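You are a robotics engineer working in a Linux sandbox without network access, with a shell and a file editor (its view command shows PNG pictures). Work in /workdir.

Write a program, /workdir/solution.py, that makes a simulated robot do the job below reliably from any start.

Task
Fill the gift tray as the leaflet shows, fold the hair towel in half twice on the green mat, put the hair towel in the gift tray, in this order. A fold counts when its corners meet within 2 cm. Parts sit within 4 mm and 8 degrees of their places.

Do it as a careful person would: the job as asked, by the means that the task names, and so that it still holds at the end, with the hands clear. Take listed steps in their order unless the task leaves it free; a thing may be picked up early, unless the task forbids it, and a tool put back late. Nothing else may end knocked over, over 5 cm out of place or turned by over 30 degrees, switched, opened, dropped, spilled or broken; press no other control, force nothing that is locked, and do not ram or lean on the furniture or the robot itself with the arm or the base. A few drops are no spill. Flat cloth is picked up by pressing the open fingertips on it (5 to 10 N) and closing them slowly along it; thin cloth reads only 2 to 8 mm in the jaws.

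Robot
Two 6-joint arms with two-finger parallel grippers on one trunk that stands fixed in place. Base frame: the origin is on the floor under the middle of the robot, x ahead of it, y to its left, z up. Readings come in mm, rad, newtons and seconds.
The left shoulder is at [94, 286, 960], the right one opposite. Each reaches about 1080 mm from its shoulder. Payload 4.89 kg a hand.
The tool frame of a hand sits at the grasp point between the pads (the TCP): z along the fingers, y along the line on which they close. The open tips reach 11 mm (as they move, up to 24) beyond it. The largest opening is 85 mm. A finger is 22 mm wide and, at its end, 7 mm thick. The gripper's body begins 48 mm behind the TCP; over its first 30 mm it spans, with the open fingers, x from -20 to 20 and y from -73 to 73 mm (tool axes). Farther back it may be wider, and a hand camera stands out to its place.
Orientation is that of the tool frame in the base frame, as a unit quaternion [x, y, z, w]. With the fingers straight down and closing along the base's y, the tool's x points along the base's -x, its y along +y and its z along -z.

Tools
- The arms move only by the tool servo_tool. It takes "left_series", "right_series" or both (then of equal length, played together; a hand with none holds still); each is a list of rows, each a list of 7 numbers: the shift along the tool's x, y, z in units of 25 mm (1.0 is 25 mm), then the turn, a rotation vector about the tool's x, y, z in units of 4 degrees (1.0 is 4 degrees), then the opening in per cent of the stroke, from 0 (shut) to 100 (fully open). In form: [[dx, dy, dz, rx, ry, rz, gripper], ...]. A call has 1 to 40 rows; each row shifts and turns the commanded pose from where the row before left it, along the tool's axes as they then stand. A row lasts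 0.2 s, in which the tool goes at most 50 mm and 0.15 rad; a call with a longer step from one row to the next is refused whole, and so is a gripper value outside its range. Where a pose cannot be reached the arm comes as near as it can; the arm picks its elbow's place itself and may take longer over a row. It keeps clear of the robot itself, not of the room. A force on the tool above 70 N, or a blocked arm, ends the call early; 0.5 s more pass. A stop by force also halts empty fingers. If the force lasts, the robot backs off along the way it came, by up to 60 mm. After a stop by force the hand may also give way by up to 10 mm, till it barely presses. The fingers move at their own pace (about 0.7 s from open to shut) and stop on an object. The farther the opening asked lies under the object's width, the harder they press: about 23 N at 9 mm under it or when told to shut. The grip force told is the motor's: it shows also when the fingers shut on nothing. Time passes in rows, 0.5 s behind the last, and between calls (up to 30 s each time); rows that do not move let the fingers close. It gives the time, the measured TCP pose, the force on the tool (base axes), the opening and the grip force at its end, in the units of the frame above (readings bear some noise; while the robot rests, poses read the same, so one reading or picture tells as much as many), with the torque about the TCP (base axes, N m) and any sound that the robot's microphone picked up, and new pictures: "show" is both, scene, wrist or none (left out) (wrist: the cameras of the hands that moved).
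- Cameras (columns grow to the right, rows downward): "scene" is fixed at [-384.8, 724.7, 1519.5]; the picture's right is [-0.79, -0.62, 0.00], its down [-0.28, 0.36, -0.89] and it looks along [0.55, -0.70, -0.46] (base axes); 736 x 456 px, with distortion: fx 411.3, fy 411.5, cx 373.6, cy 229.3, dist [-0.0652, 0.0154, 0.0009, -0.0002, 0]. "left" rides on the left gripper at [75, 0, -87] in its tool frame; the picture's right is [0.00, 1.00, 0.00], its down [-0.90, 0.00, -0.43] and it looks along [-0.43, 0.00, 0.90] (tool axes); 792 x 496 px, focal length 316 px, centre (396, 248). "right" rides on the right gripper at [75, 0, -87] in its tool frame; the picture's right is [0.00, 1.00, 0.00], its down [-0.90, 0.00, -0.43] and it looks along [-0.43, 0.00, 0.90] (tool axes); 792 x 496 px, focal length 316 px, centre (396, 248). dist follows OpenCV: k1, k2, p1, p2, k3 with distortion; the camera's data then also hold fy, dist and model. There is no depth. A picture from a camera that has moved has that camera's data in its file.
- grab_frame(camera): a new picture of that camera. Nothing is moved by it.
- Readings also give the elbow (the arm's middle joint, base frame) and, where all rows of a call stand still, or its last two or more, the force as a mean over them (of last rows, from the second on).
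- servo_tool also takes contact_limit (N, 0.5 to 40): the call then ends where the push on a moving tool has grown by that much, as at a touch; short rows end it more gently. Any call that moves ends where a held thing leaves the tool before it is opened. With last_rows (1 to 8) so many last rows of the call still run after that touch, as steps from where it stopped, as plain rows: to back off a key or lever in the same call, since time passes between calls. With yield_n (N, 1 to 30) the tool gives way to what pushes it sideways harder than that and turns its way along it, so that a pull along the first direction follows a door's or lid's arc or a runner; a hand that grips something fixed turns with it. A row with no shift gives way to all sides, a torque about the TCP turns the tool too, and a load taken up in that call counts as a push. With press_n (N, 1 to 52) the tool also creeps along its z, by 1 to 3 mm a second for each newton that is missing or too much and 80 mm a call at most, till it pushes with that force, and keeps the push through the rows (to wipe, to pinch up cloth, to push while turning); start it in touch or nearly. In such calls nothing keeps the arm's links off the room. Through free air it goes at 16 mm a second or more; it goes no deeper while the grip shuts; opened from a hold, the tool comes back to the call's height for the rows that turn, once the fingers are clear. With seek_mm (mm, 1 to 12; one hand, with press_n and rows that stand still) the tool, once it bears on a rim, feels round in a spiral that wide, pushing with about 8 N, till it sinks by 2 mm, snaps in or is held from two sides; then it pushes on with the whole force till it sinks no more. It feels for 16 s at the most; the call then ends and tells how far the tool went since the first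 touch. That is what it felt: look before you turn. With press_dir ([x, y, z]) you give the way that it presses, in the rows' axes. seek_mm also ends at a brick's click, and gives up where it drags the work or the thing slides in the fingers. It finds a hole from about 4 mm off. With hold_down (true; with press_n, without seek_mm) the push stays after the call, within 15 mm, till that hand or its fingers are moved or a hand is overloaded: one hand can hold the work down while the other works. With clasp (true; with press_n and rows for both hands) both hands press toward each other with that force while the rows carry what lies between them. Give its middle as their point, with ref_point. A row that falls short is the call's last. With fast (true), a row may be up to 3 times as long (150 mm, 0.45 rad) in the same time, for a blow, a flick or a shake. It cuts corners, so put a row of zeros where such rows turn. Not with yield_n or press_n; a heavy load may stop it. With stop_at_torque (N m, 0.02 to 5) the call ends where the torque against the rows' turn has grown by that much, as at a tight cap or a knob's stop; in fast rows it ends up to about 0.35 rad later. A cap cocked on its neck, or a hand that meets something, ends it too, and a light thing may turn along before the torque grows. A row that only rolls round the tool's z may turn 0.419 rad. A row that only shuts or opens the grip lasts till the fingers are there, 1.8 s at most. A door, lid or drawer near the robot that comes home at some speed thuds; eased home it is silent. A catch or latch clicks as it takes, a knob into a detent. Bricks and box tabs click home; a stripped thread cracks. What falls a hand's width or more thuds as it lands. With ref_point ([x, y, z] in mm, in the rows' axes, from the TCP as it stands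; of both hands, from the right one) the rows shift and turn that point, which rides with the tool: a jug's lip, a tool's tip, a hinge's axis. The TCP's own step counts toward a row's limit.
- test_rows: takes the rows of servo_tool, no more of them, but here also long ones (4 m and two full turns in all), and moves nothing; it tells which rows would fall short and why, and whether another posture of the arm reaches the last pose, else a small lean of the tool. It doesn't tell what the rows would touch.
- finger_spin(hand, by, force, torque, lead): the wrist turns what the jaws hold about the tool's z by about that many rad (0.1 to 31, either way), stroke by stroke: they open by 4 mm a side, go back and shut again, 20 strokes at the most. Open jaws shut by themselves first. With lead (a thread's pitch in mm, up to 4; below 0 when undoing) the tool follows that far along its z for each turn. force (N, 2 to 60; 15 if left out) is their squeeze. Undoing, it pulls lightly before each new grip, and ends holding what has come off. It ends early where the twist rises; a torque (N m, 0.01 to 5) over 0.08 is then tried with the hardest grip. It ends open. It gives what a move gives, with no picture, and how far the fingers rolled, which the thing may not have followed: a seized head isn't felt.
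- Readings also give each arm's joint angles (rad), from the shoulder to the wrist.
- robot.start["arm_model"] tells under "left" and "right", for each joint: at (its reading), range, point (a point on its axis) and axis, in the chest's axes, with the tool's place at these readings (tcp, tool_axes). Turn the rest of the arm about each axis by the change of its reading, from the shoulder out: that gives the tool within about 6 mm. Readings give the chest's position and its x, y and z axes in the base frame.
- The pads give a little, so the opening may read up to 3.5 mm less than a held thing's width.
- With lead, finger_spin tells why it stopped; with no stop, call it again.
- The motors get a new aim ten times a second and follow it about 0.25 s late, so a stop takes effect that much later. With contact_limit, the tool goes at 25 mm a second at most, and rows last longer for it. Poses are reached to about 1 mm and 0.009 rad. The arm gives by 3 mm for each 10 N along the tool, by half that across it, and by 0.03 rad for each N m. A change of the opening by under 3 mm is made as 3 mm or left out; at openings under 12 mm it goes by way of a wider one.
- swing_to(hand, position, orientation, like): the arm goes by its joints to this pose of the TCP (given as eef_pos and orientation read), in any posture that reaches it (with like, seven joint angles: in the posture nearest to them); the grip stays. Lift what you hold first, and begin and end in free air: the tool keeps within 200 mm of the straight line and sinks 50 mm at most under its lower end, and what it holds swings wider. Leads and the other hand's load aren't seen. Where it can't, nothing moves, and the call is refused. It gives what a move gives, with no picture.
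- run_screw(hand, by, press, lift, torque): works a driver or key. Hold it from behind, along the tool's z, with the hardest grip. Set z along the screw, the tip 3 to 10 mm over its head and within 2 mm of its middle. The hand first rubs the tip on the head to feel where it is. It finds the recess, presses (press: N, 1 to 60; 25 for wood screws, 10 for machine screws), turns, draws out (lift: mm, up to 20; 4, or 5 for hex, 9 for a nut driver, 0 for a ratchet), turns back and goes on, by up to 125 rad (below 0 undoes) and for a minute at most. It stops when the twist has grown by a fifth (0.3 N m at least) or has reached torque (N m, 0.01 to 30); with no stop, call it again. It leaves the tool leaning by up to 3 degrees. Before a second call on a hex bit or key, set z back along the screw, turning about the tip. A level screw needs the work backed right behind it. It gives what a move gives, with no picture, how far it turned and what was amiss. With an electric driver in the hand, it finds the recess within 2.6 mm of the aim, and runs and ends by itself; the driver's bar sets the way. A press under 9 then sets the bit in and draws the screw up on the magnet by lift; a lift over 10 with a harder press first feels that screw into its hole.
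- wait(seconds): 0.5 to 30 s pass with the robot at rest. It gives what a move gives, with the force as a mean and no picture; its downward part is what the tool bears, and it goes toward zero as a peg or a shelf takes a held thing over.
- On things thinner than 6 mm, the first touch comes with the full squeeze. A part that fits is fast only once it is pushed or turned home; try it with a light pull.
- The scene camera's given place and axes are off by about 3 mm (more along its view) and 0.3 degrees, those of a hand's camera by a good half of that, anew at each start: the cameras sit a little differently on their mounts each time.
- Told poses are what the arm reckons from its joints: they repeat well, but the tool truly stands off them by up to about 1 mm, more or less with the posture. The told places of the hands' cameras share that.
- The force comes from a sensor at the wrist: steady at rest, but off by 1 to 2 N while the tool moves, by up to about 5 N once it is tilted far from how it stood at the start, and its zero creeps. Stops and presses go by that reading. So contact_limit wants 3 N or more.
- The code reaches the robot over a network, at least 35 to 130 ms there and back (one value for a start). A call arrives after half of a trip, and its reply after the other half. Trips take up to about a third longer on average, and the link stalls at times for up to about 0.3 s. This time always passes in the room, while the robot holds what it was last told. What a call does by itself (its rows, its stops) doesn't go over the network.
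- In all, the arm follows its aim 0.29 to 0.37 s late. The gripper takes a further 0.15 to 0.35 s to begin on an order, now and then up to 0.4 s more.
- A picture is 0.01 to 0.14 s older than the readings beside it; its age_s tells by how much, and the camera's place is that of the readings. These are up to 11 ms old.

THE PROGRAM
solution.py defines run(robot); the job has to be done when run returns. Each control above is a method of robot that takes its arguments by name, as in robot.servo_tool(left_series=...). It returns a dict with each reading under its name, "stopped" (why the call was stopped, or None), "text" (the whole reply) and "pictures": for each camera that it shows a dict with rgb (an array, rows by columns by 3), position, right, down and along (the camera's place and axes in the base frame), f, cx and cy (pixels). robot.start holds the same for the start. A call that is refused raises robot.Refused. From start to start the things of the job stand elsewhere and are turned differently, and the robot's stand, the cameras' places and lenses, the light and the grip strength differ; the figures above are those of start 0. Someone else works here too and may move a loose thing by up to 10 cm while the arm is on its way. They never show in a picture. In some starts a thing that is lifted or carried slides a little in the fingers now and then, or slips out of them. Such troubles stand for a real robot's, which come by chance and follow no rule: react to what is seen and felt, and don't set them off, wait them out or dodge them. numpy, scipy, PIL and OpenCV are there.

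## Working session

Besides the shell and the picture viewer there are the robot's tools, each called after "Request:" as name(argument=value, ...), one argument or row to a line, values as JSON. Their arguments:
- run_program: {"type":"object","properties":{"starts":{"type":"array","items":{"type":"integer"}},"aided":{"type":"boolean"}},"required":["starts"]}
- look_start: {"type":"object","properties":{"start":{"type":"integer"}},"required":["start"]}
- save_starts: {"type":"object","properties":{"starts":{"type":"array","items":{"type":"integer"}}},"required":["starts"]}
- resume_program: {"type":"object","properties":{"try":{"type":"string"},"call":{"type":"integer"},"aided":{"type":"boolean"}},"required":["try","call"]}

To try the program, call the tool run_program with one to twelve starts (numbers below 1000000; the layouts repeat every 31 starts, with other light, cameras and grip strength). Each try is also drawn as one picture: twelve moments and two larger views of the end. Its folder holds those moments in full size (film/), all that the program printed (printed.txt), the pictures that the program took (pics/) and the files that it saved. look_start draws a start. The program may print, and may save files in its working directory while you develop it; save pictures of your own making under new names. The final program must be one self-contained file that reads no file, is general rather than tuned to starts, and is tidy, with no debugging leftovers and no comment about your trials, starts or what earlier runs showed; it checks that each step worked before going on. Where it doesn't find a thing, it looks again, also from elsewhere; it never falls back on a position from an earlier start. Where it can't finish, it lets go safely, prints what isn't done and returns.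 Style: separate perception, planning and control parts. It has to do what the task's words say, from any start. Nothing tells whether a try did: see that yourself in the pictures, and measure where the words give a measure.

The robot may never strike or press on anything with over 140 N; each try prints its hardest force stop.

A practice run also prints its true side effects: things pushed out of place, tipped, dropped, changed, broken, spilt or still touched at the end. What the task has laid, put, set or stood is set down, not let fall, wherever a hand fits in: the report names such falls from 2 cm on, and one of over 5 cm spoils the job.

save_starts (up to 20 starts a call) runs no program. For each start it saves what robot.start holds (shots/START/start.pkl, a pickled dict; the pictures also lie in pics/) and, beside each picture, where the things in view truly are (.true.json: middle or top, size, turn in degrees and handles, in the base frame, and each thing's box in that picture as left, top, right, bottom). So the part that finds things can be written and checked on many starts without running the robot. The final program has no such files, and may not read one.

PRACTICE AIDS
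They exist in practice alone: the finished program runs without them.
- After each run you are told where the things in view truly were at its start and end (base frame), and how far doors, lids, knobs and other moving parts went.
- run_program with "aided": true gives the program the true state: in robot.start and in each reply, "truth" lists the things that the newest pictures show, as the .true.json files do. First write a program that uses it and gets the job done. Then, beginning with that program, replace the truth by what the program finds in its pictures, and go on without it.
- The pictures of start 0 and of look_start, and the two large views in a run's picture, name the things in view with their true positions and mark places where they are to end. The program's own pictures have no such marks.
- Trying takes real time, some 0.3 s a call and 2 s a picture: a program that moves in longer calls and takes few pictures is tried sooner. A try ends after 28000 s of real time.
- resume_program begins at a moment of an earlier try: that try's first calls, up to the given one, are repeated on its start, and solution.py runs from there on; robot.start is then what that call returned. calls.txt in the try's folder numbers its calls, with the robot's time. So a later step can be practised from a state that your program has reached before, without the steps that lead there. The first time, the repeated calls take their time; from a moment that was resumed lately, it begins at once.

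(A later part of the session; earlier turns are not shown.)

```bash
cd /workdir && cat src/a_base.py src/b_see.py
```

```text
"""Fill the gift tray, fold the hair towel twice on the mat and lay it in the tray."""

import collections
import itertools
from dataclasses import dataclass

import cv2
import numpy as np
from scipy import ndimage, optimize
from scipy.spatial.transform import Rotation

HANDS = ("left", "right")
SIDE = {"left": 1, "right": -1}
UP = np.array([0.0, 0.0, 1.0])
DEG = np.pi / 180

# Sizes of the things and of the gripper, in mm. On the table, u points to the back and v to the left.
TABLE = 740.0
MAT_TOP = TABLE + 2
MAT_SIZE = (336.0, 480.0)
MAT_COLOUR = np.array([76.0, 100.0, 86.5])
TABLE_EDGE, LEAFLET_FOOT, LEAFLET_HEIGHT, WALL = -193.0, 236.0, 268.0, 510.0  # along u, from the mat's middle
TRAY_SIZE = (268.0, 268.0)
TRAY_FLOOR = TABLE + 5
TRAY_RIM = TABLE + 35
WELL_RIM = TABLE + 26
POCKET_RIM = TABLE + 21.5
WELL_RADIUS = 19.9
WELL_ROW = -99.0
POCKET_SIZE = (36.0, 58.0)
DIVIDER = -65.8
BAY = 34.0
BAY_SIZE = (190.0, 258.0)
BOTTLE_RADIUS, BOTTLE_HEIGHT, SHOULDER_HEIGHT, CAP_RADIUS = 16.0, 84.0, 64.0, 11.5
SOAP_SIZE = (28.0, 50.0, 40.0)
TOWEL_WIDTH, TOWEL_LENGTH, LAYER = 272.0, 415.0, 6.0
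STROKE = 85.0
FINGER_TIP = 21.0
CAMERA = np.array([75.0, 0.0, -87.0])


@dataclass(frozen=True)
class Part:
    name: str
    hue: float | None
    seat: float
    width: float = 2 * BOTTLE_RADIUS
    height: float = BOTTLE_HEIGHT
    grip: float = BOTTLE_HEIGHT - 24


# The leaflet's order, with each bottle's hue and each part's place along the tray's front row.
PARTS = (Part("shampoo", 120.0, 98.0), Part("conditioner", 285.0, 40.0),
         Part("shower gel", 208.0, -18.0), Part("soap", None, -89.7, SOAP_SIZE[0], SOAP_SIZE[2], 47.0))


class Setback(Exception):
    """A step did not work out and has to be tried again or given up."""


# ================================================================ geometry

def unit(v):
    v = np.asarray(v, float)
    return v / max(np.linalg.norm(v), 1e-9)


def length(v):
    return float(np.linalg.norm(v))


def heading(angle):
    return np.array([np.cos(angle), np.sin(angle)])


def bearing(v):
    return float(np.arctan2(v[1], v[0]))


def leftward(v):
    return np.array([-v[1], v[0]])


def wrap(angle, period=2 * np.pi):
    return (angle + period / 2) % period - period / 2


def at(xy, z):
    """Points on the table, lifted to a height."""
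    xy = np.asarray(xy, float)[..., :2]
    return np.concatenate([xy, np.broadcast_to(z, xy.shape[:-1])[..., None]], axis=-1)


def turn(axis, angle):
    return Rotation.from_rotvec(unit(axis) * angle).as_matrix()


def swing(direction, angle):
    """The turn that swings a downward finger's tip toward a level direction."""
    return turn(np.cross(at(direction, 0.0), UP), angle)


def tool_axes(yaw, tilt=0.0):
    """Fingers down, the camera facing `yaw`; `tilt` swings the fingertips that way too."""
    return swing(heading(yaw), tilt) @ turn(UP, yaw) @ np.diag([-1.0, 1.0, -1.0])


def other_hand(hand):
    return HANDS[1 - HANDS.index(hand)]


@dataclass
class Frame:
    """A place and a direction on the table."""
    o: np.ndarray
    yaw: float

    @property
    def u(self):
        return heading(self.yaw)

    @property
    def v(self):
        return leftward(self.u)

    def point(self, u, v):
        return self.o + np.multiply.outer(u, self.u) + np.multiply.outer(v, self.v)

    def local(self, xy):
        return (np.asarray(xy)[..., :2] - self.o) @ np.array([self.u, self.v]).T

    def moved(self, u, v, angle=0.0):
        return Frame(self.point(u, v), self.yaw + angle)

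    def facing(self, direction, period=np.pi):
        """The same rectangle, with the one of its like directions that is nearest to a given one."""
        return Frame(self.o, bearing(direction) + wrap(self.yaw - bearing(direction), period))

    def holds(self, xy, size):
        return (np.abs(self.local(xy)) < np.array(size) / 2).all(-1)

    def corners(self, size):
        return self.point(np.array([-1, 1, 1, -1]) * size[0] / 2, np.array([-1, -1, 1, 1]) * size[1] / 2)


@dataclass
class Pose:
    p: np.ndarray
    R: np.ndarray

    def shifted(self, by):
        return Pose(self.p + by, self.R)

    def raised(self, z):
        return Pose(at(self.p, z), self.R)

    def toward(self, other, share):
        spin = Rotation.from_matrix(self.R.T @ other.R).as_rotvec()
        return Pose(self.p + share * (other.p - self.p),
                    self.R @ Rotation.from_rotvec(share * spin).as_matrix())

    def angle_to(self, other):
        return float(np.arccos(np.clip((np.trace(self.R.T @ other.R) - 1) / 2, -1, 1)))


# ============================================================== perception

class Colours:
    """Colour classes of a picture, from ratios that the light's strength does not change."""

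    def __init__(self, rgb):
        r, g, b = np.moveaxis(rgb + 4.0, -1, 0)
        self.rgb, self.red, self.yellow, self.level = rgb, np.log(r / g), np.log(g / b), g

    def mat(self):
        return (self.red < -0.07) & (np.abs(self.yellow - 0.1) < 0.22) & (self.level > 25)

    def terry(self):
        return (self.yellow > 0.63) & (self.red > 0.08) & (self.red < 0.55)

    def wood(self):
        return (self.red > 0.1) & (self.red < 0.7) & (self.yellow > 0.12) & (self.yellow < 0.63)

    def pale(self):
        return (self.red > -0.13) & (self.red + self.yellow < 0.42) & (self.yellow > -0.1) & (self.level > 90)

    def hued(self, hue, spread=30, level=0.1):
        h, s, v = np.moveaxis(cv2.cvtColor(self.rgb / np.float32(255), cv2.COLOR_RGB2HSV), -1, 0)
        return (np.abs(wrap(h - hue, 360)) < spread) & (s > 0.25) & (v > level)

    def own(self, part):
        """The colour that tells a part from the others."""
        return self.pale() & (self.yellow < 0.26) if part.hue is None else self.hued(part.hue, 18, 0.25)


@dataclass
class Plan:
    """A top view of one level: rows run along the frame's u, columns along its v."""
    rgb: np.ndarray
    seen: np.ndarray
    frame: Frame
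    step: float

    def place(self, row, column):
        rows, columns = self.seen.shape
        return self.frame.point((row - (rows - 1) / 2) * self.step, (column - (columns - 1) / 2) * self.step)

    def places(self):
        return self.place(*np.indices(self.seen.shape))


class View:
    """A hand camera's picture; `error` is how far the camera's given place is off, `gains` undo its colour cast."""

    def __init__(self, picture, opening, error=0.0, gains=None):
        self.rgb = (picture["rgb"] * (1.0 if gains is None else gains)).astype(np.float32)
        self.eye = np.array(picture["position"]) - error
        self.axes = np.array([picture[k] for k in ("right", "down", "along")])
        self.focal, self.centre = picture["f"], np.array([picture["cx"], picture["cy"]]) - 0.5
        side = np.array([[0.11, 0.075], [0.16, 0.28], [0.38, 0.31], [1.1, 0.8], [1.1, 2.0]])
        side += np.array([[0.37, 0.05], [0.48, 0.06], [0.66, 0.1], [0.5, 0.0], [0.5, 0.0]]) * opening / STROKE
        gripper = self.centre + self.focal * np.vstack([side, side[::-1] * [-1, 1]])
        self.clear = cv2.fillPoly(np.ones(self.rgb.shape[:2], np.float32), [gripper.astype(np.int32)], 0)

    def project(self, points):
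        ray = (points - self.eye) @ self.axes.T
        return self.centre + self.focal * ray[..., :2] / np.maximum(ray[..., 2:], 1e-3)

    def sample(self, image, points):
        """The image's values at a grid of points in the room."""
        return cv2.remap(image, self.project(points).astype(np.float32), None, cv2.INTER_LINEAR)

    def plan(self, frame, size, z, step):
        plan = Plan(None, np.zeros((int(size[0] / step), int(size[1] / step)), bool), frame, step)
        points = at(plan.places(), z)
        blur = max(0.6, 0.4 * step * self.focal / (self.eye[2] - z))
        plan.rgb = self.sample(cv2.GaussianBlur(self.rgb, (0, 0), blur), points)
        plan.seen = self.sample(self.clear, points) > 0.99
        return plan


def disc(radius, step, inner=-1.0):
    """An averaging kernel in the shape of a disc or ring."""
    reach = int(20 / step)
    r = np.hypot(*np.mgrid[-reach:reach + 1, -reach:reach + 1]) * step
    kernel = np.clip((radius - r) / step + 0.5, 0, 1) * np.clip((r - inner) / step + 0.5, 0, 1)
    return (kernel / kernel.sum()).astype(np.float32)


def best_rectangle(plan, votes, size, yaws, border, allowed=True):
    """The rectangle that has the most votes inside and the fewest around it, and its share of them."""
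    reach = int((np.hypot(*size) / 2 + 1.5 * border) / plan.step)
    offsets = np.moveaxis(np.mgrid[-reach:reach + 1, -reach:reach + 1], 0, -1) * plan.step
    best = (-np.inf, None)
    for yaw in yaws:
        outside = (np.abs(Frame(np.zeros(2), yaw).local(offsets)) - np.array(size) / 2).max(-1)
        kernel = (np.clip(-outside / plan.step * 2, -1, 1) * (outside < border)).astype(np.float32)
        score = np.where(allowed, cv2.filter2D(votes.astype(np.float32), -1, kernel,
                                               borderType=cv2.BORDER_CONSTANT), -np.inf)
        peak = np.unravel_index(score.argmax(), score.shape)
        if score[peak] > best[0]:
            best = (score[peak], Frame(plan.place(*peak), plan.frame.yaw + yaw))
    return best[1], best[0] * plan.step ** 2 / np.prod(size)


def find_mat_and_tray(views):
    """Rough frames of the mat and the tray, both facing the back of the table, or None."""
    room = Frame(np.array([720.0, 50.0]), 0.0), (1150, 1600)
    plans = [view.plan(*room, MAT_TOP, 5.0) for view in views]
    tones = [Colours(plan.rgb) for plan in plans]
    votes = sum(p.seen * (c.mat() * 1.0 - c.wood()) for p, c in zip(plans, tones))
    mat, share = best_rectangle(plans[0], np.sign(votes), MAT_SIZE, np.arange(0, 180, 1.5) * DEG, 30)
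    if share < 0.45:
        return None
    votes, marks = 0, 0
    for view, plan, tone in zip(views, plans, tones):
        green = plan.seen & tone.mat() & mat.holds(plan.places(), MAT_SIZE)
        if green.sum() > 200:
            higher = view.plan(*room, TRAY_RIM - 8, 5.0)
            colours = Colours(higher.rgb)
            dark = colours.level < 1.1 * np.median(tone.level[green])
            votes += higher.seen * (colours.wood() * (dark * 2.0 - 1) - colours.mat())
            marks += higher.seen & (colours.hued(PARTS[1].hue) | colours.hued(PARTS[2].hue))
    places = plans[0].places()
    beside = np.linalg.norm(places - mat.o, axis=-1) < 600
    tray, share = best_rectangle(plans[0], np.sign(votes), TRAY_SIZE, np.arange(0, 90, 1.5) * DEG, 20, beside)
    marks = (marks > 0) & (np.linalg.norm(places - tray.o, axis=-1) < 300)
    if share < 0.45 or marks.sum() < 10:
        return None
    mat = mat.facing(tray.o - np.median(places[marks], axis=0))
    return mat, tray.facing(mat.u, np.pi / 2)


def white_balance(view, mat):
    """The gains that give the mat its own colour in a view, or None where too little of it is seen."""
    plan = view.plan(mat, np.array(MAT_SIZE) - 20, MAT_TOP, 4.0)
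    green = plan.seen & Colours(plan.rgb).mat()
    return MAT_COLOUR / np.median(plan.rgb[green], axis=0) if green.sum() > 300 else None


def rim_model():
    """Points on the tops of the tray's inner walls, with the directions across these walls."""
    ring = heading(np.arange(0, 360, 10) * DEG).T
    points = [at([WELL_ROW, part.seat] + WELL_RADIUS * ring, WELL_RIM) for part in PARTS[:3]]
    across = [ring] * 3
    for axis, side in itertools.product(np.eye(2), (-1, 1)):
        along = np.outer(np.linspace(-0.42, 0.42, 12), axis[::-1] * POCKET_SIZE)
        points.append(at([WELL_ROW, PARTS[3].seat] + side * axis * POCKET_SIZE / 2 + along, POCKET_RIM))
        across.append(np.tile(axis, (12, 1)))
    points.append(at([[DIVIDER, v] for v in np.linspace(-120, 120, 48)], TRAY_RIM))
    across.append(np.tile([1.0, 0.0], (48, 1)))
    return np.vstack(points), at(np.vstack(across), 0.0)


def match(view, image, guess, probes, reach, angle, hidden=False):
    """Shift and turn a pattern to where the image is brightest on its first probes against the others."""
    level, clear = np.log(cv2.GaussianBlur(image, (0, 0), 0.7) + 4), view.clear * np.logical_not(hidden)

    def contrast(moves):
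        frames = [guess.moved(*move) for move in moves]
        on, *off = (np.array([at(f.point(p[:, 0], p[:, 1]), p[:, 2]) for f in frames]) for p in probes)
        step = view.sample(level, on) - np.mean([view.sample(level, p) for p in off], axis=0)
        seen = view.sample(clear, on) > 0.99
        return (0.4 * np.tanh(step / 0.4) * seen).sum(1) / np.maximum(seen.sum(1), 0.4 * seen.shape[1])

    move, spans = np.zeros(3), np.array([reach, reach, angle])
    for counts in ((int(1.5 * reach) | 1,) * 2 + (9,), (7, 7, 7), (7, 7, 7)):
        axes = [np.unique(np.linspace(-span, span, count)) for span, count in zip(spans, counts)]
        moves = move + np.array(list(itertools.product(*axes)))
        scores = contrast(moves)
        move, spans = moves[scores.argmax()], spans * 2 / (np.array(counts) - 1)
    return guess.moved(*move), float(scores.max())


def fit_tray(view, guess, reach=6.0):
    """The tray's frame from the light tops of its inner walls, or None where they are not near the guess."""
    points, across = rim_model()
    parts = ndimage.binary_dilation(ndimage.binary_opening(Colours(view.rgb).pale(), iterations=3), iterations=4)
    tray, score = match(view, view.rgb[..., 0], guess, (points, points - 2.8 * across, points + 2.8 * across),
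                        reach, 0.4 * reach * DEG, parts)
    return tray if score > 0.12 else None


def find_bottle(view, hue, around, size, foot):
    """Where a bottle of this hue stands: a white cap over a coloured shoulder."""
    step = 1.0
    caps = view.plan(around, size, foot + BOTTLE_HEIGHT, step)
    white = np.log(caps.rgb.min(-1) + 4)
    standing_out = cv2.filter2D(white, -1, disc(CAP_RADIUS - 1, step) - disc(CAP_RADIUS + 4, step, CAP_RADIUS + 1))
    capped = cv2.filter2D(Colours(caps.rgb).pale() * np.float32(caps.seen), -1, disc(CAP_RADIUS - 2, step))
    colour = Colours(view.plan(around, size, foot + SHOULDER_HEIGHT, step).rgb).hued(hue)
    ringed = cv2.filter2D(np.float32(colour), -1, disc(BOTTLE_RADIUS - 0.5, step, CAP_RADIUS + 1.5))
    score = np.clip(standing_out, 0, None) * ringed * (capped > 0.8)
    peak = np.unravel_index(score.argmax(), score.shape)
    if score[peak] < 0.08:
        return None
    ring = heading(np.arange(0, 360, 10) * DEG).T
    probes = [at((CAP_RADIUS + side) * ring, foot + BOTTLE_HEIGHT) for side in (-1.5, 1.5)]
    return match(view, view.rgb.min(-1), Frame(caps.place(*peak), 0.0), probes, 2.5, 0.0)[0]


def find_soap(view, around, size, foot):
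    """The frame of the standing soap's pale top, u across it."""
    top = foot + SOAP_SIZE[2]
    plan = view.plan(around, size, top, 1.5)
    colours = Colours(plan.rgb)
    cream = colours.pale() & (colours.level > 0.65 * np.percentile(colours.level[plan.seen], 99.5))
    soap, share = best_rectangle(plan, plan.seen * (cream * 2.0 - 1), SOAP_SIZE[:2], np.arange(0, 180, 6) * DEG, 6)
    if share < 1.0:
        return None
    probes = [[], []]
    for axis, side, share in itertools.product(np.eye(2), (-1, 1), np.linspace(-0.4, 0.4, 10)):
        edge = (side * axis / 2 + share * axis[::-1]) * SOAP_SIZE[:2]
        probes[0].append(edge - 1.5 * side * axis)
        probes[1].append(edge + 1.5 * side * axis)
    return match(view, view.rgb[..., 2], soap, [at(p, top) for p in probes], 3.5, 6 * DEG)[0]


def find_part(view, part, around, size, foot=TABLE):
    if part.hue is None:
        return find_soap(view, around, size, foot)
    return find_bottle(view, part.hue, around, size, foot)


def patches(view, part, around):
    """The places on the table that show enough of a part's colour, the likeliest first."""
    plan = view.plan(around, (520, 900), TABLE + 25, 2.0)
    labels, count = ndimage.label(ndimage.binary_opening(Colours(plan.rgb).own(part) & plan.seen, np.ones((6, 6))))
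    found = [plan.places()[labels == k + 1] for k in range(count)]
    return sorted((patch.mean(0) for patch in found if 450 < len(patch) * plan.step ** 2 < 4500),
                  key=lambda xy: length(xy - around.o))


def fallen_bottle(views, part, near):
    """The pose of a bottle's middle, z toward its cap, from its outline in several views, and how well that fits."""
    ring = heading(np.arange(0, 360, 30) * DEG).T
    foot, label, shoulder = (at(BOTTLE_RADIUS * ring, z - BOTTLE_HEIGHT / 2) for z in (0, 30, SHOULDER_HEIGHT))
    shapes = np.vstack([foot, shoulder, at(CAP_RADIUS * ring, BOTTLE_HEIGHT / 2)]), np.vstack([foot, label])
    windows = []
    for view in views:
        colours, middle = Colours(view.rgb), view.project(at(near, TABLE + 25)).round()
        masks = ndimage.binary_closing(colours.own(part) | colours.pale(), np.ones((7, 7))), colours.own(part)
        windows += [(view, shape, middle - 110, cv2.getRectSubPix(np.float32(2.0 * mask - 1) * view.clear, (221, 221), middle))
                    for shape, mask in zip(shapes, masks)]

    def posed(x):
        axes = Rotation.from_euler("ZY", x[3:]).as_matrix()
        return Pose(x[:3] + 27 * axes[:, 2], axes)

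    def votes(pose):
        outlines = [cv2.convexHull(np.int32(16 * (view.project(pose.p + shape @ pose.R.T) - origin)))
                    for view, shape, origin, _ in windows]
        return np.concatenate([window[cv2.fillConvexPoly(np.zeros(window.shape, np.uint8), outline, 1, shift=4) > 0]
                               for (*_, window), outline in zip(windows, outlines)])

    bounds = [*np.add.outer(near, (-22, 22)), (TABLE + 12, TABLE + 60), (-4, 4), (0, 2.3)]
    pose = posed(optimize.differential_evolution(lambda x: -votes(posed(x)).sum(), bounds, strategy="rand1bin",
                                                 popsize=10, maxiter=70, tol=0.005, seed=0, polish=False).x)
    return pose, votes(pose).mean()


def fallen_soap(views, part, near):
    """The pose of the soap's middle, z toward its red stripe, from the face that is uppermost, and how well that fits."""
    fits = []
    for order, foot in itertools.product(([0, 1, 2], [1, 2, 0], [0, 2, 1]), (TABLE + 2, WELL_RIM - 8, WELL_RIM + 4)):
        size = np.take(SOAP_SIZE, order)
        plans = [view.plan(Frame(near, 0.0), (120, 120), foot + size[2], 1.5) for view in views]
        votes = np.mean([plan.seen * (2.0 * ndimage.binary_closing(Colours(plan.rgb).own(part), np.ones((5, 5))) - 1)
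                         for plan in plans], axis=0)
        face, share = best_rectangle(plans[0], votes, size[:2], np.arange(0, 180, 5) * DEG, 6)
        on_face = face.holds(plans[0].places(), size[:2] + 2)
        stripe = np.sum([np.maximum(Colours(plan.rgb).red - 0.3, 0)[on_face] for plan in plans], axis=0)
        axes = turn(UP, face.yaw + np.pi * (stripe @ face.local(plans[0].places()[on_face])[:, 1] < 0))[:, np.argsort(order)]
        axes[:, 0] *= np.sign(np.linalg.det(axes))
        fits.append((Pose(at(face.o, foot + size[2] / 2), axes), share * np.prod(size[:2] / (size[:2] + 12))))
    return max(fits, key=lambda fit: fit[1])


def find_fallen(views, part, near, foot):
    """The pose of a part's middle however it stands or lies, z toward its top; or None."""
    tops = [find_bottle(view, part.hue, Frame(near, 0.0), (90, 90), foot) for view in views if part.hue is not None]
    if tops and all(tops) and np.ptp([top.o for top in tops], axis=0).max() < 6:
        return Pose(at(np.mean([top.o for top in tops], axis=0), foot + part.height / 2), np.eye(3))
    pose, fit = (fallen_soap if part.hue is None else fallen_bottle)(views, part, near) if views else (None, 0.0)
    note(f' fallen {fit:.2f}', end='')
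    return pose if fit > 0.0 else None
```

```bash
cd /workdir && cat src/c_cloth.py src/d_plan.py
```

```text
def view_shift(first, second, around, size):
    """How far the table appears shifted in one view against another from the same place, or None."""
    step, reach = 0.5, 24

    def detail(view):
        level = np.log(view.plan(around, (size, size), MAT_TOP, step).rgb.mean(-1) + 4)
        return level - cv2.GaussianBlur(level, (0, 0), 4 / step)

    likeness = cv2.matchTemplate(detail(first), detail(second)[reach:-reach, reach:-reach], cv2.TM_CCOEFF_NORMED)
    rows, columns = np.array(np.unravel_index(likeness.argmax(), likeness.shape)) - reach
    return around.point(rows * step, columns * step) - around.o if likeness.max() > 0.4 else None


@dataclass
class Corner:
    """A pointed place of an outline, with the directions of its two edges."""
    tip: np.ndarray
    edges: np.ndarray
    angle: float

    @property
    def outward(self):
        return -unit(self.edges.sum(0))


@dataclass
class Sheet:
    """Cloth that lies as a rectangle; its corners are near right, far right, far left and near left."""
    corners: np.ndarray

    @property
    def frame(self):
        a, b, c, d = self.corners
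        return Frame(self.corners.mean(0), bearing(c + d - a - b) - np.pi / 2)

    @property
    def sides(self):
        """The widths at the right and left end, then the lengths of the near and far edge."""
        return np.linalg.norm(self.corners[[0, 3, 0, 1]] - self.corners[[1, 2, 3, 2]], axis=1)

    def corner(self, k):
        edges = [unit(self.corners[(k + step) % 4] - self.corners[k]) for step in (1, -1)]
        return Corner(self.corners[k], np.array(edges), np.pi / 2)

    def measures(self, size, slack):
        return bool((np.abs(self.sides - np.repeat(size, 2)) < np.repeat(slack, 2)).all())


class Cloth:
    """The towel's outline at a height, as all the given views agree on it."""

    STEP = 1.5

    def __init__(self, views, mat, z, allowed):
        plans = [view.plan(mat.moved(0, 100), (800, 1100), z, self.STEP) for view in views]
        places = plans[0].places()
        on_mat, allowed = mat.holds(places, np.array(MAT_SIZE) - 24), allowed(places)
        back = mat.local(places)[..., 0]
        on_table = (back > TABLE_EDGE + 3) & (back < LEAFLET_FOOT)
        seen = np.any([plan.seen for plan in plans], axis=0)
        mask = seen & np.all([self.towel_mask(plan, on_mat, on_table, allowed) | ~plan.seen for plan in plans], axis=0)
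        self.white = places[mask & np.any([self.white_mask(plan) for plan in plans], axis=0)]
        contours, _ = cv2.findContours(np.uint8(mask), cv2.RETR_EXTERNAL, cv2.CHAIN_APPROX_NONE)
        contour = max(contours, key=cv2.contourArea, default=np.zeros((1, 1, 2), np.int32))
        columns, rows = contour[:, 0].T
        self.area = cv2.contourArea(contour) * self.STEP ** 2
        self.found = self.area > 0.1 * TOWEL_WIDTH * TOWEL_LENGTH
        self.outline = plans[0].place(rows, columns)
        self.hidden = ndimage.binary_dilation(~seen, iterations=3)[rows, columns]
        self.centre = (self.outline.min(0) + self.outline.max(0)) / 2

    @staticmethod
    def white_mask(plan):
        colours = Colours(plan.rgb)
        bright = np.percentile(np.append(plan.rgb[plan.seen & colours.terry(), 0], 255), 60)
        return plan.seen & colours.pale() & (plan.rgb[..., 2] > 0.58 * bright)

    @classmethod
    def towel_mask(cls, plan, on_mat, on_table, allowed):
        """Yellow terry together with the white hem and stripe that are woven into it."""
        colours = Colours(plan.rgb)
        terry = colours.terry() | (on_mat & colours.wood() & (colours.yellow > 0.35))
        terry = ndimage.binary_opening(terry & plan.seen & allowed, iterations=2)
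        near = ndimage.distance_transform_edt(~terry) * cls.STEP < 14
        white = cls.white_mask(plan)
        broad = ndimage.binary_dilation(ndimage.binary_opening(white & ~on_mat, np.ones((15, 15))), iterations=3)
        white &= near & allowed & on_table & ~broad
        return ndimage.binary_opening(ndimage.binary_closing(terry | white, np.ones((5, 5))), np.ones((3, 3)))

    def tips(self):
        """The places where the outline comes to a point."""
        way = np.r_[0, np.cumsum(np.linalg.norm(np.diff(self.outline, axis=0), axis=1))]
        stations = np.arange(0, way[-1], 1.0)
        points = np.stack([np.interp(stations, way, values) for values in (*self.outline.T, self.hidden)], 1)
        line, hidden = ndimage.gaussian_filter1d(points[:, :2], 2, axis=0, mode="wrap"), points[:, 2]
        ahead, behind = (np.roll(line, shift, axis=0) - line for shift in (-36, 36))
        sense = np.sign(cv2.contourArea(np.float32(line), True))
        angles = sense * (np.arctan2(*behind.T[::-1]) - np.arctan2(*ahead.T[::-1])) % (2 * np.pi)
        pointed = (angles == ndimage.minimum_filter1d(angles, 51, mode="wrap")) & (angles < 140 * DEG)
        return [Corner(line[k], np.array([unit(ahead[k]), unit(behind[k])]), angles[k])
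                for k in np.flatnonzero(pointed & (hidden == 0))]

    def stripe_between(self, a, b):
        """How much of the white stripe shows where it would meet a long edge from a to b, from 0 to 1."""
        shares = [0.0]
        for shift, slant, side in itertools.product(range(-30, 31, 6), (-10, 0, 10), (-90, 90)):
            line = Frame((a + b) / 2 + shift * unit(b - a), bearing(b - a) + (side + slant) * DEG)
            along, across = line.local(self.white).T
            shares.append(len(np.unique(along[(np.abs(across) < 2.5) & (along > 10) & (along < 100)] // 5)) / 18)
        return max(shares)

    def sheet(self, away):
        """The rectangle that the cloth fills, its far edge toward a direction; None if it fills none."""
        centre, size, angle = cv2.minAreaRect(np.float32(self.outline))
        frame = Frame(np.array(centre, float), (angle + 90 * (size[0] > size[1])) * DEG).facing(away)
        half, corners = np.sort(size) / 2, []
        for signs in np.array([[-1, -1], [1, -1], [1, 1], [-1, 1]]):
            inset = half - frame.local(self.outline[~self.hidden]) * signs
            lines = []
            for across, along in (inset.T, inset.T[::-1]):
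                edge = (across < np.minimum(along, 35)) & (along > 18) & (along < 115)
                if edge.sum() < 25:
                    return None
                lines.append(np.polyfit(along[edge], across[edge], 1))
            (slope_u, inset_u), (slope_v, inset_v) = lines
            meeting = np.linalg.solve([[1, -slope_u], [-slope_v, 1]], [inset_u, inset_v])
            corners.append(frame.point(*(signs * (half - meeting))))
        corners = np.array(corners)
        rounded = max(np.linalg.norm(self.outline - corner, axis=1).min() for corner in corners)
        astray = max(abs(cv2.pointPolygonTest(np.float32(corners), point, True))
                     for point in self.outline[~self.hidden][::4].tolist())
        self.dbg = round(rounded), round(astray)
        return Sheet(corners) if rounded < 25 and astray < 24 else None


def stripe_showing(view, frame):
    """How many mm of the white stripe have come up over the second fold; the frame is the towel's open corner."""
    plan = view.plan(frame.moved(-40, 205), (44, 90), MAT_TOP + 18, 0.4)
    colours = Colours(plan.rgb)
    terry = plan.seen & colours.terry()
    red = np.median(np.append(plan.rgb[terry, 0], 255))
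    beside = (ndimage.distance_transform_edt(~terry) * plan.step < 10) & (colours.red > -0.1) & plan.seen
    width = float(np.median((np.clip((plan.rgb[..., 2] / red - 0.7) / 0.15, 0, 1) * beside).sum(1)) * plan.step)
    note(f' w{width:.1f}', end='')
    return width


# ================================================================ planning

ROW_TIME = 0.2
ROW_TURN = 0.14
SAFE = TABLE + 140


class Arm:
    """Closed-form kinematics of one arm in its elbow-up posture."""

    def __init__(self, model, chest):
        pts = np.array(model["point"], float) + chest
        axis = np.array(model["axis"], float)
        self.base = pts[0]
        self.limits = np.array(model["range"], float)[[0, 1, 3, 4, 5, 6]]
        self.mirror = -axis[0][2]
        side = axis[1]

        def in_plane(a, b):
            return length((b - a) - ((b - a) @ side) * side)

        self.upper = in_plane(pts[1], pts[3])
        self.fore = in_plane(pts[3], pts[4])
        self.shoulder_offset = (pts[1] - pts[0]) @ side
        self.wrist_offset = (pts[5] - pts[0]) @ side
        self.wrist = (pts[6] - pts[5]) @ axis[5] * self.mirror
        self.hand = (np.array(model["tcp"]) + chest - pts[5]) @ np.array(model["tool_axes"])[2]

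    def solve(self, pose):
        """Joint angles and link points for a pose, or None where it is out of reach."""
        z = pose.R[:, 2]
        centre = pose.p - self.hand * z
        radius = length((centre - self.base)[:2])
        if radius < 1.5 * abs(self.wrist_offset):
            return None
        azimuth = bearing(centre - self.base) - np.arcsin(self.wrist_offset / radius)
        ahead = at(heading(azimuth), 0.0)
        side = np.cross(UP, ahead)
        if abs(z @ side) > 0.95:
            return None
        neck = unit(np.cross(z, side))
        wrist = centre - self.wrist * neck - self.wrist_offset * side
        r, h = (wrist - self.base) @ ahead, wrist[2] - self.base[2]
        bend = (r * r + h * h - self.upper ** 2 - self.fore ** 2) / (2 * self.upper * self.fore)
        if abs(bend) > 1:
            return None
        bend = np.arccos(bend)
        lift = np.arctan2(r, h) - np.arctan2(self.fore * np.sin(bend), self.upper + self.fore * np.cos(bend))
        pitch = np.arctan2(neck[2], neck @ ahead)
        roll = np.arctan2(pose.R[:, 1] @ neck, -pose.R[:, 0] @ neck)
        joints = np.array([-self.mirror * azimuth, lift, bend, lift + bend + pitch,
                           np.arccos(-self.mirror * z @ side), -self.mirror * roll])
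        elbow = self.base + self.upper * (np.sin(lift) * ahead + np.cos(lift) * UP)
        return joints, dict(side=side, elbow=elbow, wrist=wrist, neck=neck, centre=centre)


class Room:
    """Tells which poses the arms reach clear of each other and of the leaflets and wall behind the mat."""

    RADII = np.array([42, 42, 42, 42, 42, 38, 25, 25, 12.0])
    GAP = 8.0
    SPARE = 4.0  # mm more that plans keep, so that small errors in carrying them out do no harm

    def __init__(self, start):
        self.arms = {h: Arm(start["arm_model"][h], np.array(start["chest position"])) for h in HANDS}
        self.mat = self.tray = None
        self.filled = False

    def body(self, hand, pose, spare=0.0):
        """Points along the forearm, wrist, gripper and camera, or None where the pose cannot be taken."""
        arm = self.arms[hand]
        joints, link = arm.solve(pose) or (None, None)
        if link is None or joints[2] < 0.17 + 0.04 * spare:
            return None
        if (np.abs(joints - arm.limits.mean(1)) + 0.05 + 0.01 * spare > np.ptp(arm.limits, axis=1) / 2).any():
            return None
        inward, nape = link["side"] * np.sign(arm.wrist_offset), link["centre"] - 100 * link["neck"]
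        z = pose.R[:, 2]
        tool = pose.p + np.array([[0, 0, -140], [0, 0, -70], [0, 30, -50], [0, -30, -50], [30, 0, -100],
                                  [75, 0, -95], [0, 0, -40], [0, 0, 10]]) @ pose.R.T
        ends = np.vstack([link["elbow"], link["wrist"], link["wrist"] - 35 * inward, link["wrist"] + 60 * inward,
                          link["wrist"], nape, nape - 35 * link["neck"], link["centre"],
                          link["centre"] - 35 * z, link["centre"] + 100 * z, tool]).reshape(-1, 2, 1, 3)
        points = ends[:, 0] + np.linspace(0, 1, 10)[:, None] * (ends[:, 1] - ends[:, 0])
        knuckles = pose.p[2] - 48 * z[2] - np.abs(pose.R[2, :2]) @ [20, 63]
        if tool[5, 2] < TABLE + 50 + spare or knuckles < TABLE + 2 + spare / 2:
            return None
        return None if (self.clearance(points) < self.RADII[:, None] - 4 + spare).any() else points

    def clearance(self, points):
        """How far points are from the leaflets, the wall and the bottles in the tray."""
        if self.mat is None:
            return np.inf
        back, height = self.mat.local(points)[..., 0], points[..., 2] - TABLE
        to_leaflet = np.maximum(0.87 * (LEAFLET_FOOT - back) + 0.49 * height, height - LEAFLET_HEIGHT)
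        gaps = [to_leaflet, WALL - back]
        if self.filled:
            beside = np.abs(self.tray.moved(WELL_ROW, PARTS[1].seat).local(points)) - [20, 78]
            gaps.append(np.linalg.norm(np.maximum(at(beside, height - 95), 0), axis=-1))
        return np.min(gaps, axis=0)

    def allows(self, poses, spare=0.0):
        bodies = [self.body(hand, pose, spare) for hand, pose in poses.items()]
        if any(body is None for body in bodies):
            return False
        if len(bodies) == 1:
            return True
        apart = np.linalg.norm(bodies[0][:, None, :, None] - bodies[1][None, :, None, :], axis=-1).min((2, 3))
        return bool((apart - self.RADII[:, None] - self.RADII).min() > self.GAP + spare)

    def allows_tracks(self, tracks, resting=None, spare=0.0):
        return all(self.allows({**(resting or {}), **dict(zip(tracks, poses))}, spare) for poses in zip(*tracks.values()))

    def allows_legs(self, *legs):
        """Whether hands can go through these sets of waypoints one after the other, with any other hand at rest."""
        ways = {h: [pose for leg in legs for pose in leg[h]] for h in legs[0]}
        resting = {h: self.rest(h) for h in HANDS if h not in ways}
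        return (self.allows_tracks(ways, resting, self.SPARE)
                and self.allows_tracks(make_tracks(ways, 240.0), resting, self.SPARE))

    def has_footing(self, grip):
        """Whether half-open fingers at a grip stand on the table, and off the tray."""
        fingers = grip.p + np.array(list(itertools.product((-12, 12), (-37, 37), (-8, 20)))) @ grip.R.T
        return not self.tray.holds(fingers, np.add(TRAY_SIZE, 6)).any() and self.mat.local(fingers)[:, 0].min() > TABLE_EDGE - 10

    def way(self, hand, start, goal):
        """Waypoints over the table that one hand can follow, turning the long way round if need be; or None."""
        rest = self.rest(hand)
        middle = start.toward(goal, 0.5).p
        turned = [Pose(p, tool_axes(side * np.pi / 2)) for p in (middle, rest.p) for side in (1, -1)]
        for stops in ([], [rest], *([pose] for pose in turned), *([a, b] for a, b in itertools.permutations([rest, *turned[2:]], 2))):
            way = overhead_way(start, *stops, goal)
            if self.allows_tracks(make_tracks({hand: way}, 240.0)):
                return way
        return None

    def route(self, starts, goals):
        """Tracks that bring hands to their goals: at once or one after the other; or None."""
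        ways = {h: self.way(h, starts[h], goal) for h, goal in goals.items()}
        if None in ways.values():
            return None
        options = [ways] + [{**ways, h: [starts[h]] * len(ways[other_hand(h)]) + ways[h]} for h in HANDS if len(ways) > 1]
        for option in options:
            tracks = make_tracks(option, 240.0)
            if self.allows_tracks(tracks, starts):
                return tracks
        return None

    def nearest(self, xy, hands=HANDS):
        return sorted(hands, key=lambda h: length(self.arms[h].base[:2] - xy))

    def outward(self, hand, xy):
        """The direction in which an arm reaches for a place."""
        return unit(xy - self.arms[hand].base[:2])

    def rest(self, hand):
        """A pose out of the other hand's way."""
        poses = [Pose(np.array([480.0, SIDE[hand] * y, TABLE + 340]), tool_axes(0.0)) for y in (460, 380, 300, 220)]
        return next((pose for pose in poses if self.allows({hand: pose}, 3 * self.SPARE)), poses[-1])


def make_tracks(ways, speed, eased=False):
    """One pose a row through each hand's waypoints, in step; `eased` starts and stops gently."""
    legs = max(len(way) for way in ways.values()) - 1
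    ways = {h: list(way) + [way[-1]] * (legs + 1 - len(way)) for h, way in ways.items()}
    rows = np.array([max(max(length(w[k + 1].p - w[k].p) / (speed * ROW_TIME), w[k].angle_to(w[k + 1]) / ROW_TURN)
                         for w in ways.values()) for k in range(legs)])
    if eased:
        pace = np.convolve(np.ones(max(1, int(np.ceil(rows.sum())))), np.hanning(6)[1:-1])
        times = np.cumsum(pace) / pace.sum() * rows.sum()
    else:
        rows = np.ceil(rows - 1e-3)
        times = np.arange(max(1, rows.sum())) + 1
    stations = np.interp(times, np.r_[0, np.cumsum(rows + 1e-9)], np.arange(legs + 1))
    stations = [(min(int(s), legs - 1), s) for s in stations]
    return {h: [way[k].toward(way[k + 1], s - k) for k, s in stations] for h, way in ways.items()}


def overhead_way(start, *goals):
    """Up, across above everything that stands on the table, and down."""
    return [start] + [pose.raised(max(pose.p[2], SAFE)) for pose in (start, *goals)] + [goals[-1]]


def viewpoint(target, height, yaw, toward, slant, lead):
    """The pose whose camera sees a point from a height, slanting `toward` it and `lead` off the fingers' line."""
    axes = swing(toward, slant) @ tool_axes(yaw, -lead)
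    return Pose(at(target - toward * height * np.tan(slant), TABLE + height) - axes @ CAMERA, axes)


def finger_room(xy, yaw, opening, obstacles):
    """How far the open fingers at a place stay from the other parts."""
    gaps = [25.0]
    for u, v in np.abs(Frame(xy, yaw).local(np.reshape(obstacles, (-1, 2)))):
        gaps.append(np.hypot(max(u - 12, 0), max(v - opening / 2 - 22, 0)) - BOTTLE_RADIUS)
    return min(gaps)


def low_way(start, goal, bottles, gap):
    """The shortest way with one bend between two places that keeps a gap to the standing bottles, or None."""
    bottles = np.reshape(bottles, (-1, 2))
    gaps = np.minimum(gap, np.linalg.norm(bottles - start, axis=1) - 1)
    bends = (start + goal) / 2 + np.array(list(itertools.product(range(-120, 121, 20), repeat=2)))
    for bend in sorted(bends, key=lambda xy: length(xy - start) ** 2 + length(xy - goal) ** 2):
        points = np.vstack([np.linspace(start, bend, 30), np.linspace(bend, goal, 30)])
        if (np.linalg.norm(points[:, None] - bottles, axis=-1) > gaps).all():
            return [start, bend, goal]
    return None


def elbow_room(room, hand, pose, bottles):
    """How far a hand stays, but for its fingertips, from the table, the tray's walls and the standing bottles."""
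    points = room.body(hand, pose)[:-1]
    poles = np.maximum(np.linalg.norm(points[:, :, None, :2] - np.reshape(bottles, (-1, 2)), axis=-1) - BOTTLE_RADIUS, 0)
    to_bottles = np.hypot(poles.min(-1, initial=np.inf), np.maximum(points[..., 2] - TRAY_FLOOR - BOTTLE_HEIGHT, 0))
    to_walls = np.minimum(np.abs((np.abs(room.tray.local(points)) - np.array(TRAY_SIZE) / 2).max(-1)),
                          np.abs(room.tray.local(points)[..., 0] - DIVIDER))
    to_tray = np.hypot(to_walls, np.maximum(points[..., 2] - TRAY_RIM, 0))
    return float((np.min([to_bottles, to_tray, points[..., 2] - TABLE], axis=0) - room.RADII[:-1, None]).min())


def plan_retrieval(room, part, lying, bottles):
    """A hand, the width it spans, its grip on a fallen part, and the pose in which it stands that in the bay; or None.

    Where the hand has no room to lean so far, it lays the part down in the bay, top toward the arm, for a second go.
    """
    top, k = lying.R[:, 2], 1 if part.hue is not None else int(abs(lying.R[2, 0]) > 0.5)
    across, width = unit(at(lying.R[:2, k], 0.0)), part.width if part.hue is not None else SOAP_SIZE[k]
    levelling = turn(np.cross(UP, top), np.arcsin(top[2])) if top[2] < 0.9 else np.eye(3)
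    bay, plans = room.tray.point(BAY, 0), []
    for hand, lean, about, stands in itertools.product(HANDS, range(-60, 61, 6), (90, -90), (True, False)):
        axes = turn(across, lean * DEG) @ tool_axes(bearing(across) + about * DEG)
        grip = Pose(lying.p + max(finger_depth(axes, 0) - 12, 0) * UP, axes)
        righting, height = (lying.R.T, part.height / 2) if stands else (levelling, 20.0)
        final_lean = np.arccos(-righting[2] @ axes[:, 2]) / DEG
        if final_lean > 64 or not room.allows({hand: grip}, room.SPARE):
            continue
        free = elbow_room(room, hand, grip, bottles)
        for spin in range(0, 360, 30) if free > -8 else ():
            move = turn(UP, spin * DEG) @ righting
            down = Pose(at(bay, TRAY_FLOOR + height) + move @ (grip.p - lying.p), move @ axes)
            if room.allows({hand: down}, room.SPARE) and elbow_room(room, hand, down, bottles) > 0:
                detour = 0 if stands else 24 + 10 * (move @ top)[:2] @ room.outward(hand, bay)
                plans.append(((abs(lean) + final_lean) / 20 + grip.angle_to(down) + detour - 2 * min(free, 8), hand, grip, down))
    for _, hand, grip, down in sorted(plans, key=lambda plan: plan[0]):
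        if room.allows_legs({hand: [grip.raised(SAFE), grip, grip.raised(SAFE), down.raised(SAFE), down]}):
            note(f' [{hand[0]} lean {np.degrees(np.arccos(-grip.R[2, 2])):.0f}>{np.degrees(np.arccos(-down.R[2, 2])):.0f} free {elbow_room(room, hand, grip, bottles):.0f}]', end='')
            return hand, width, grip, down
    return None
```

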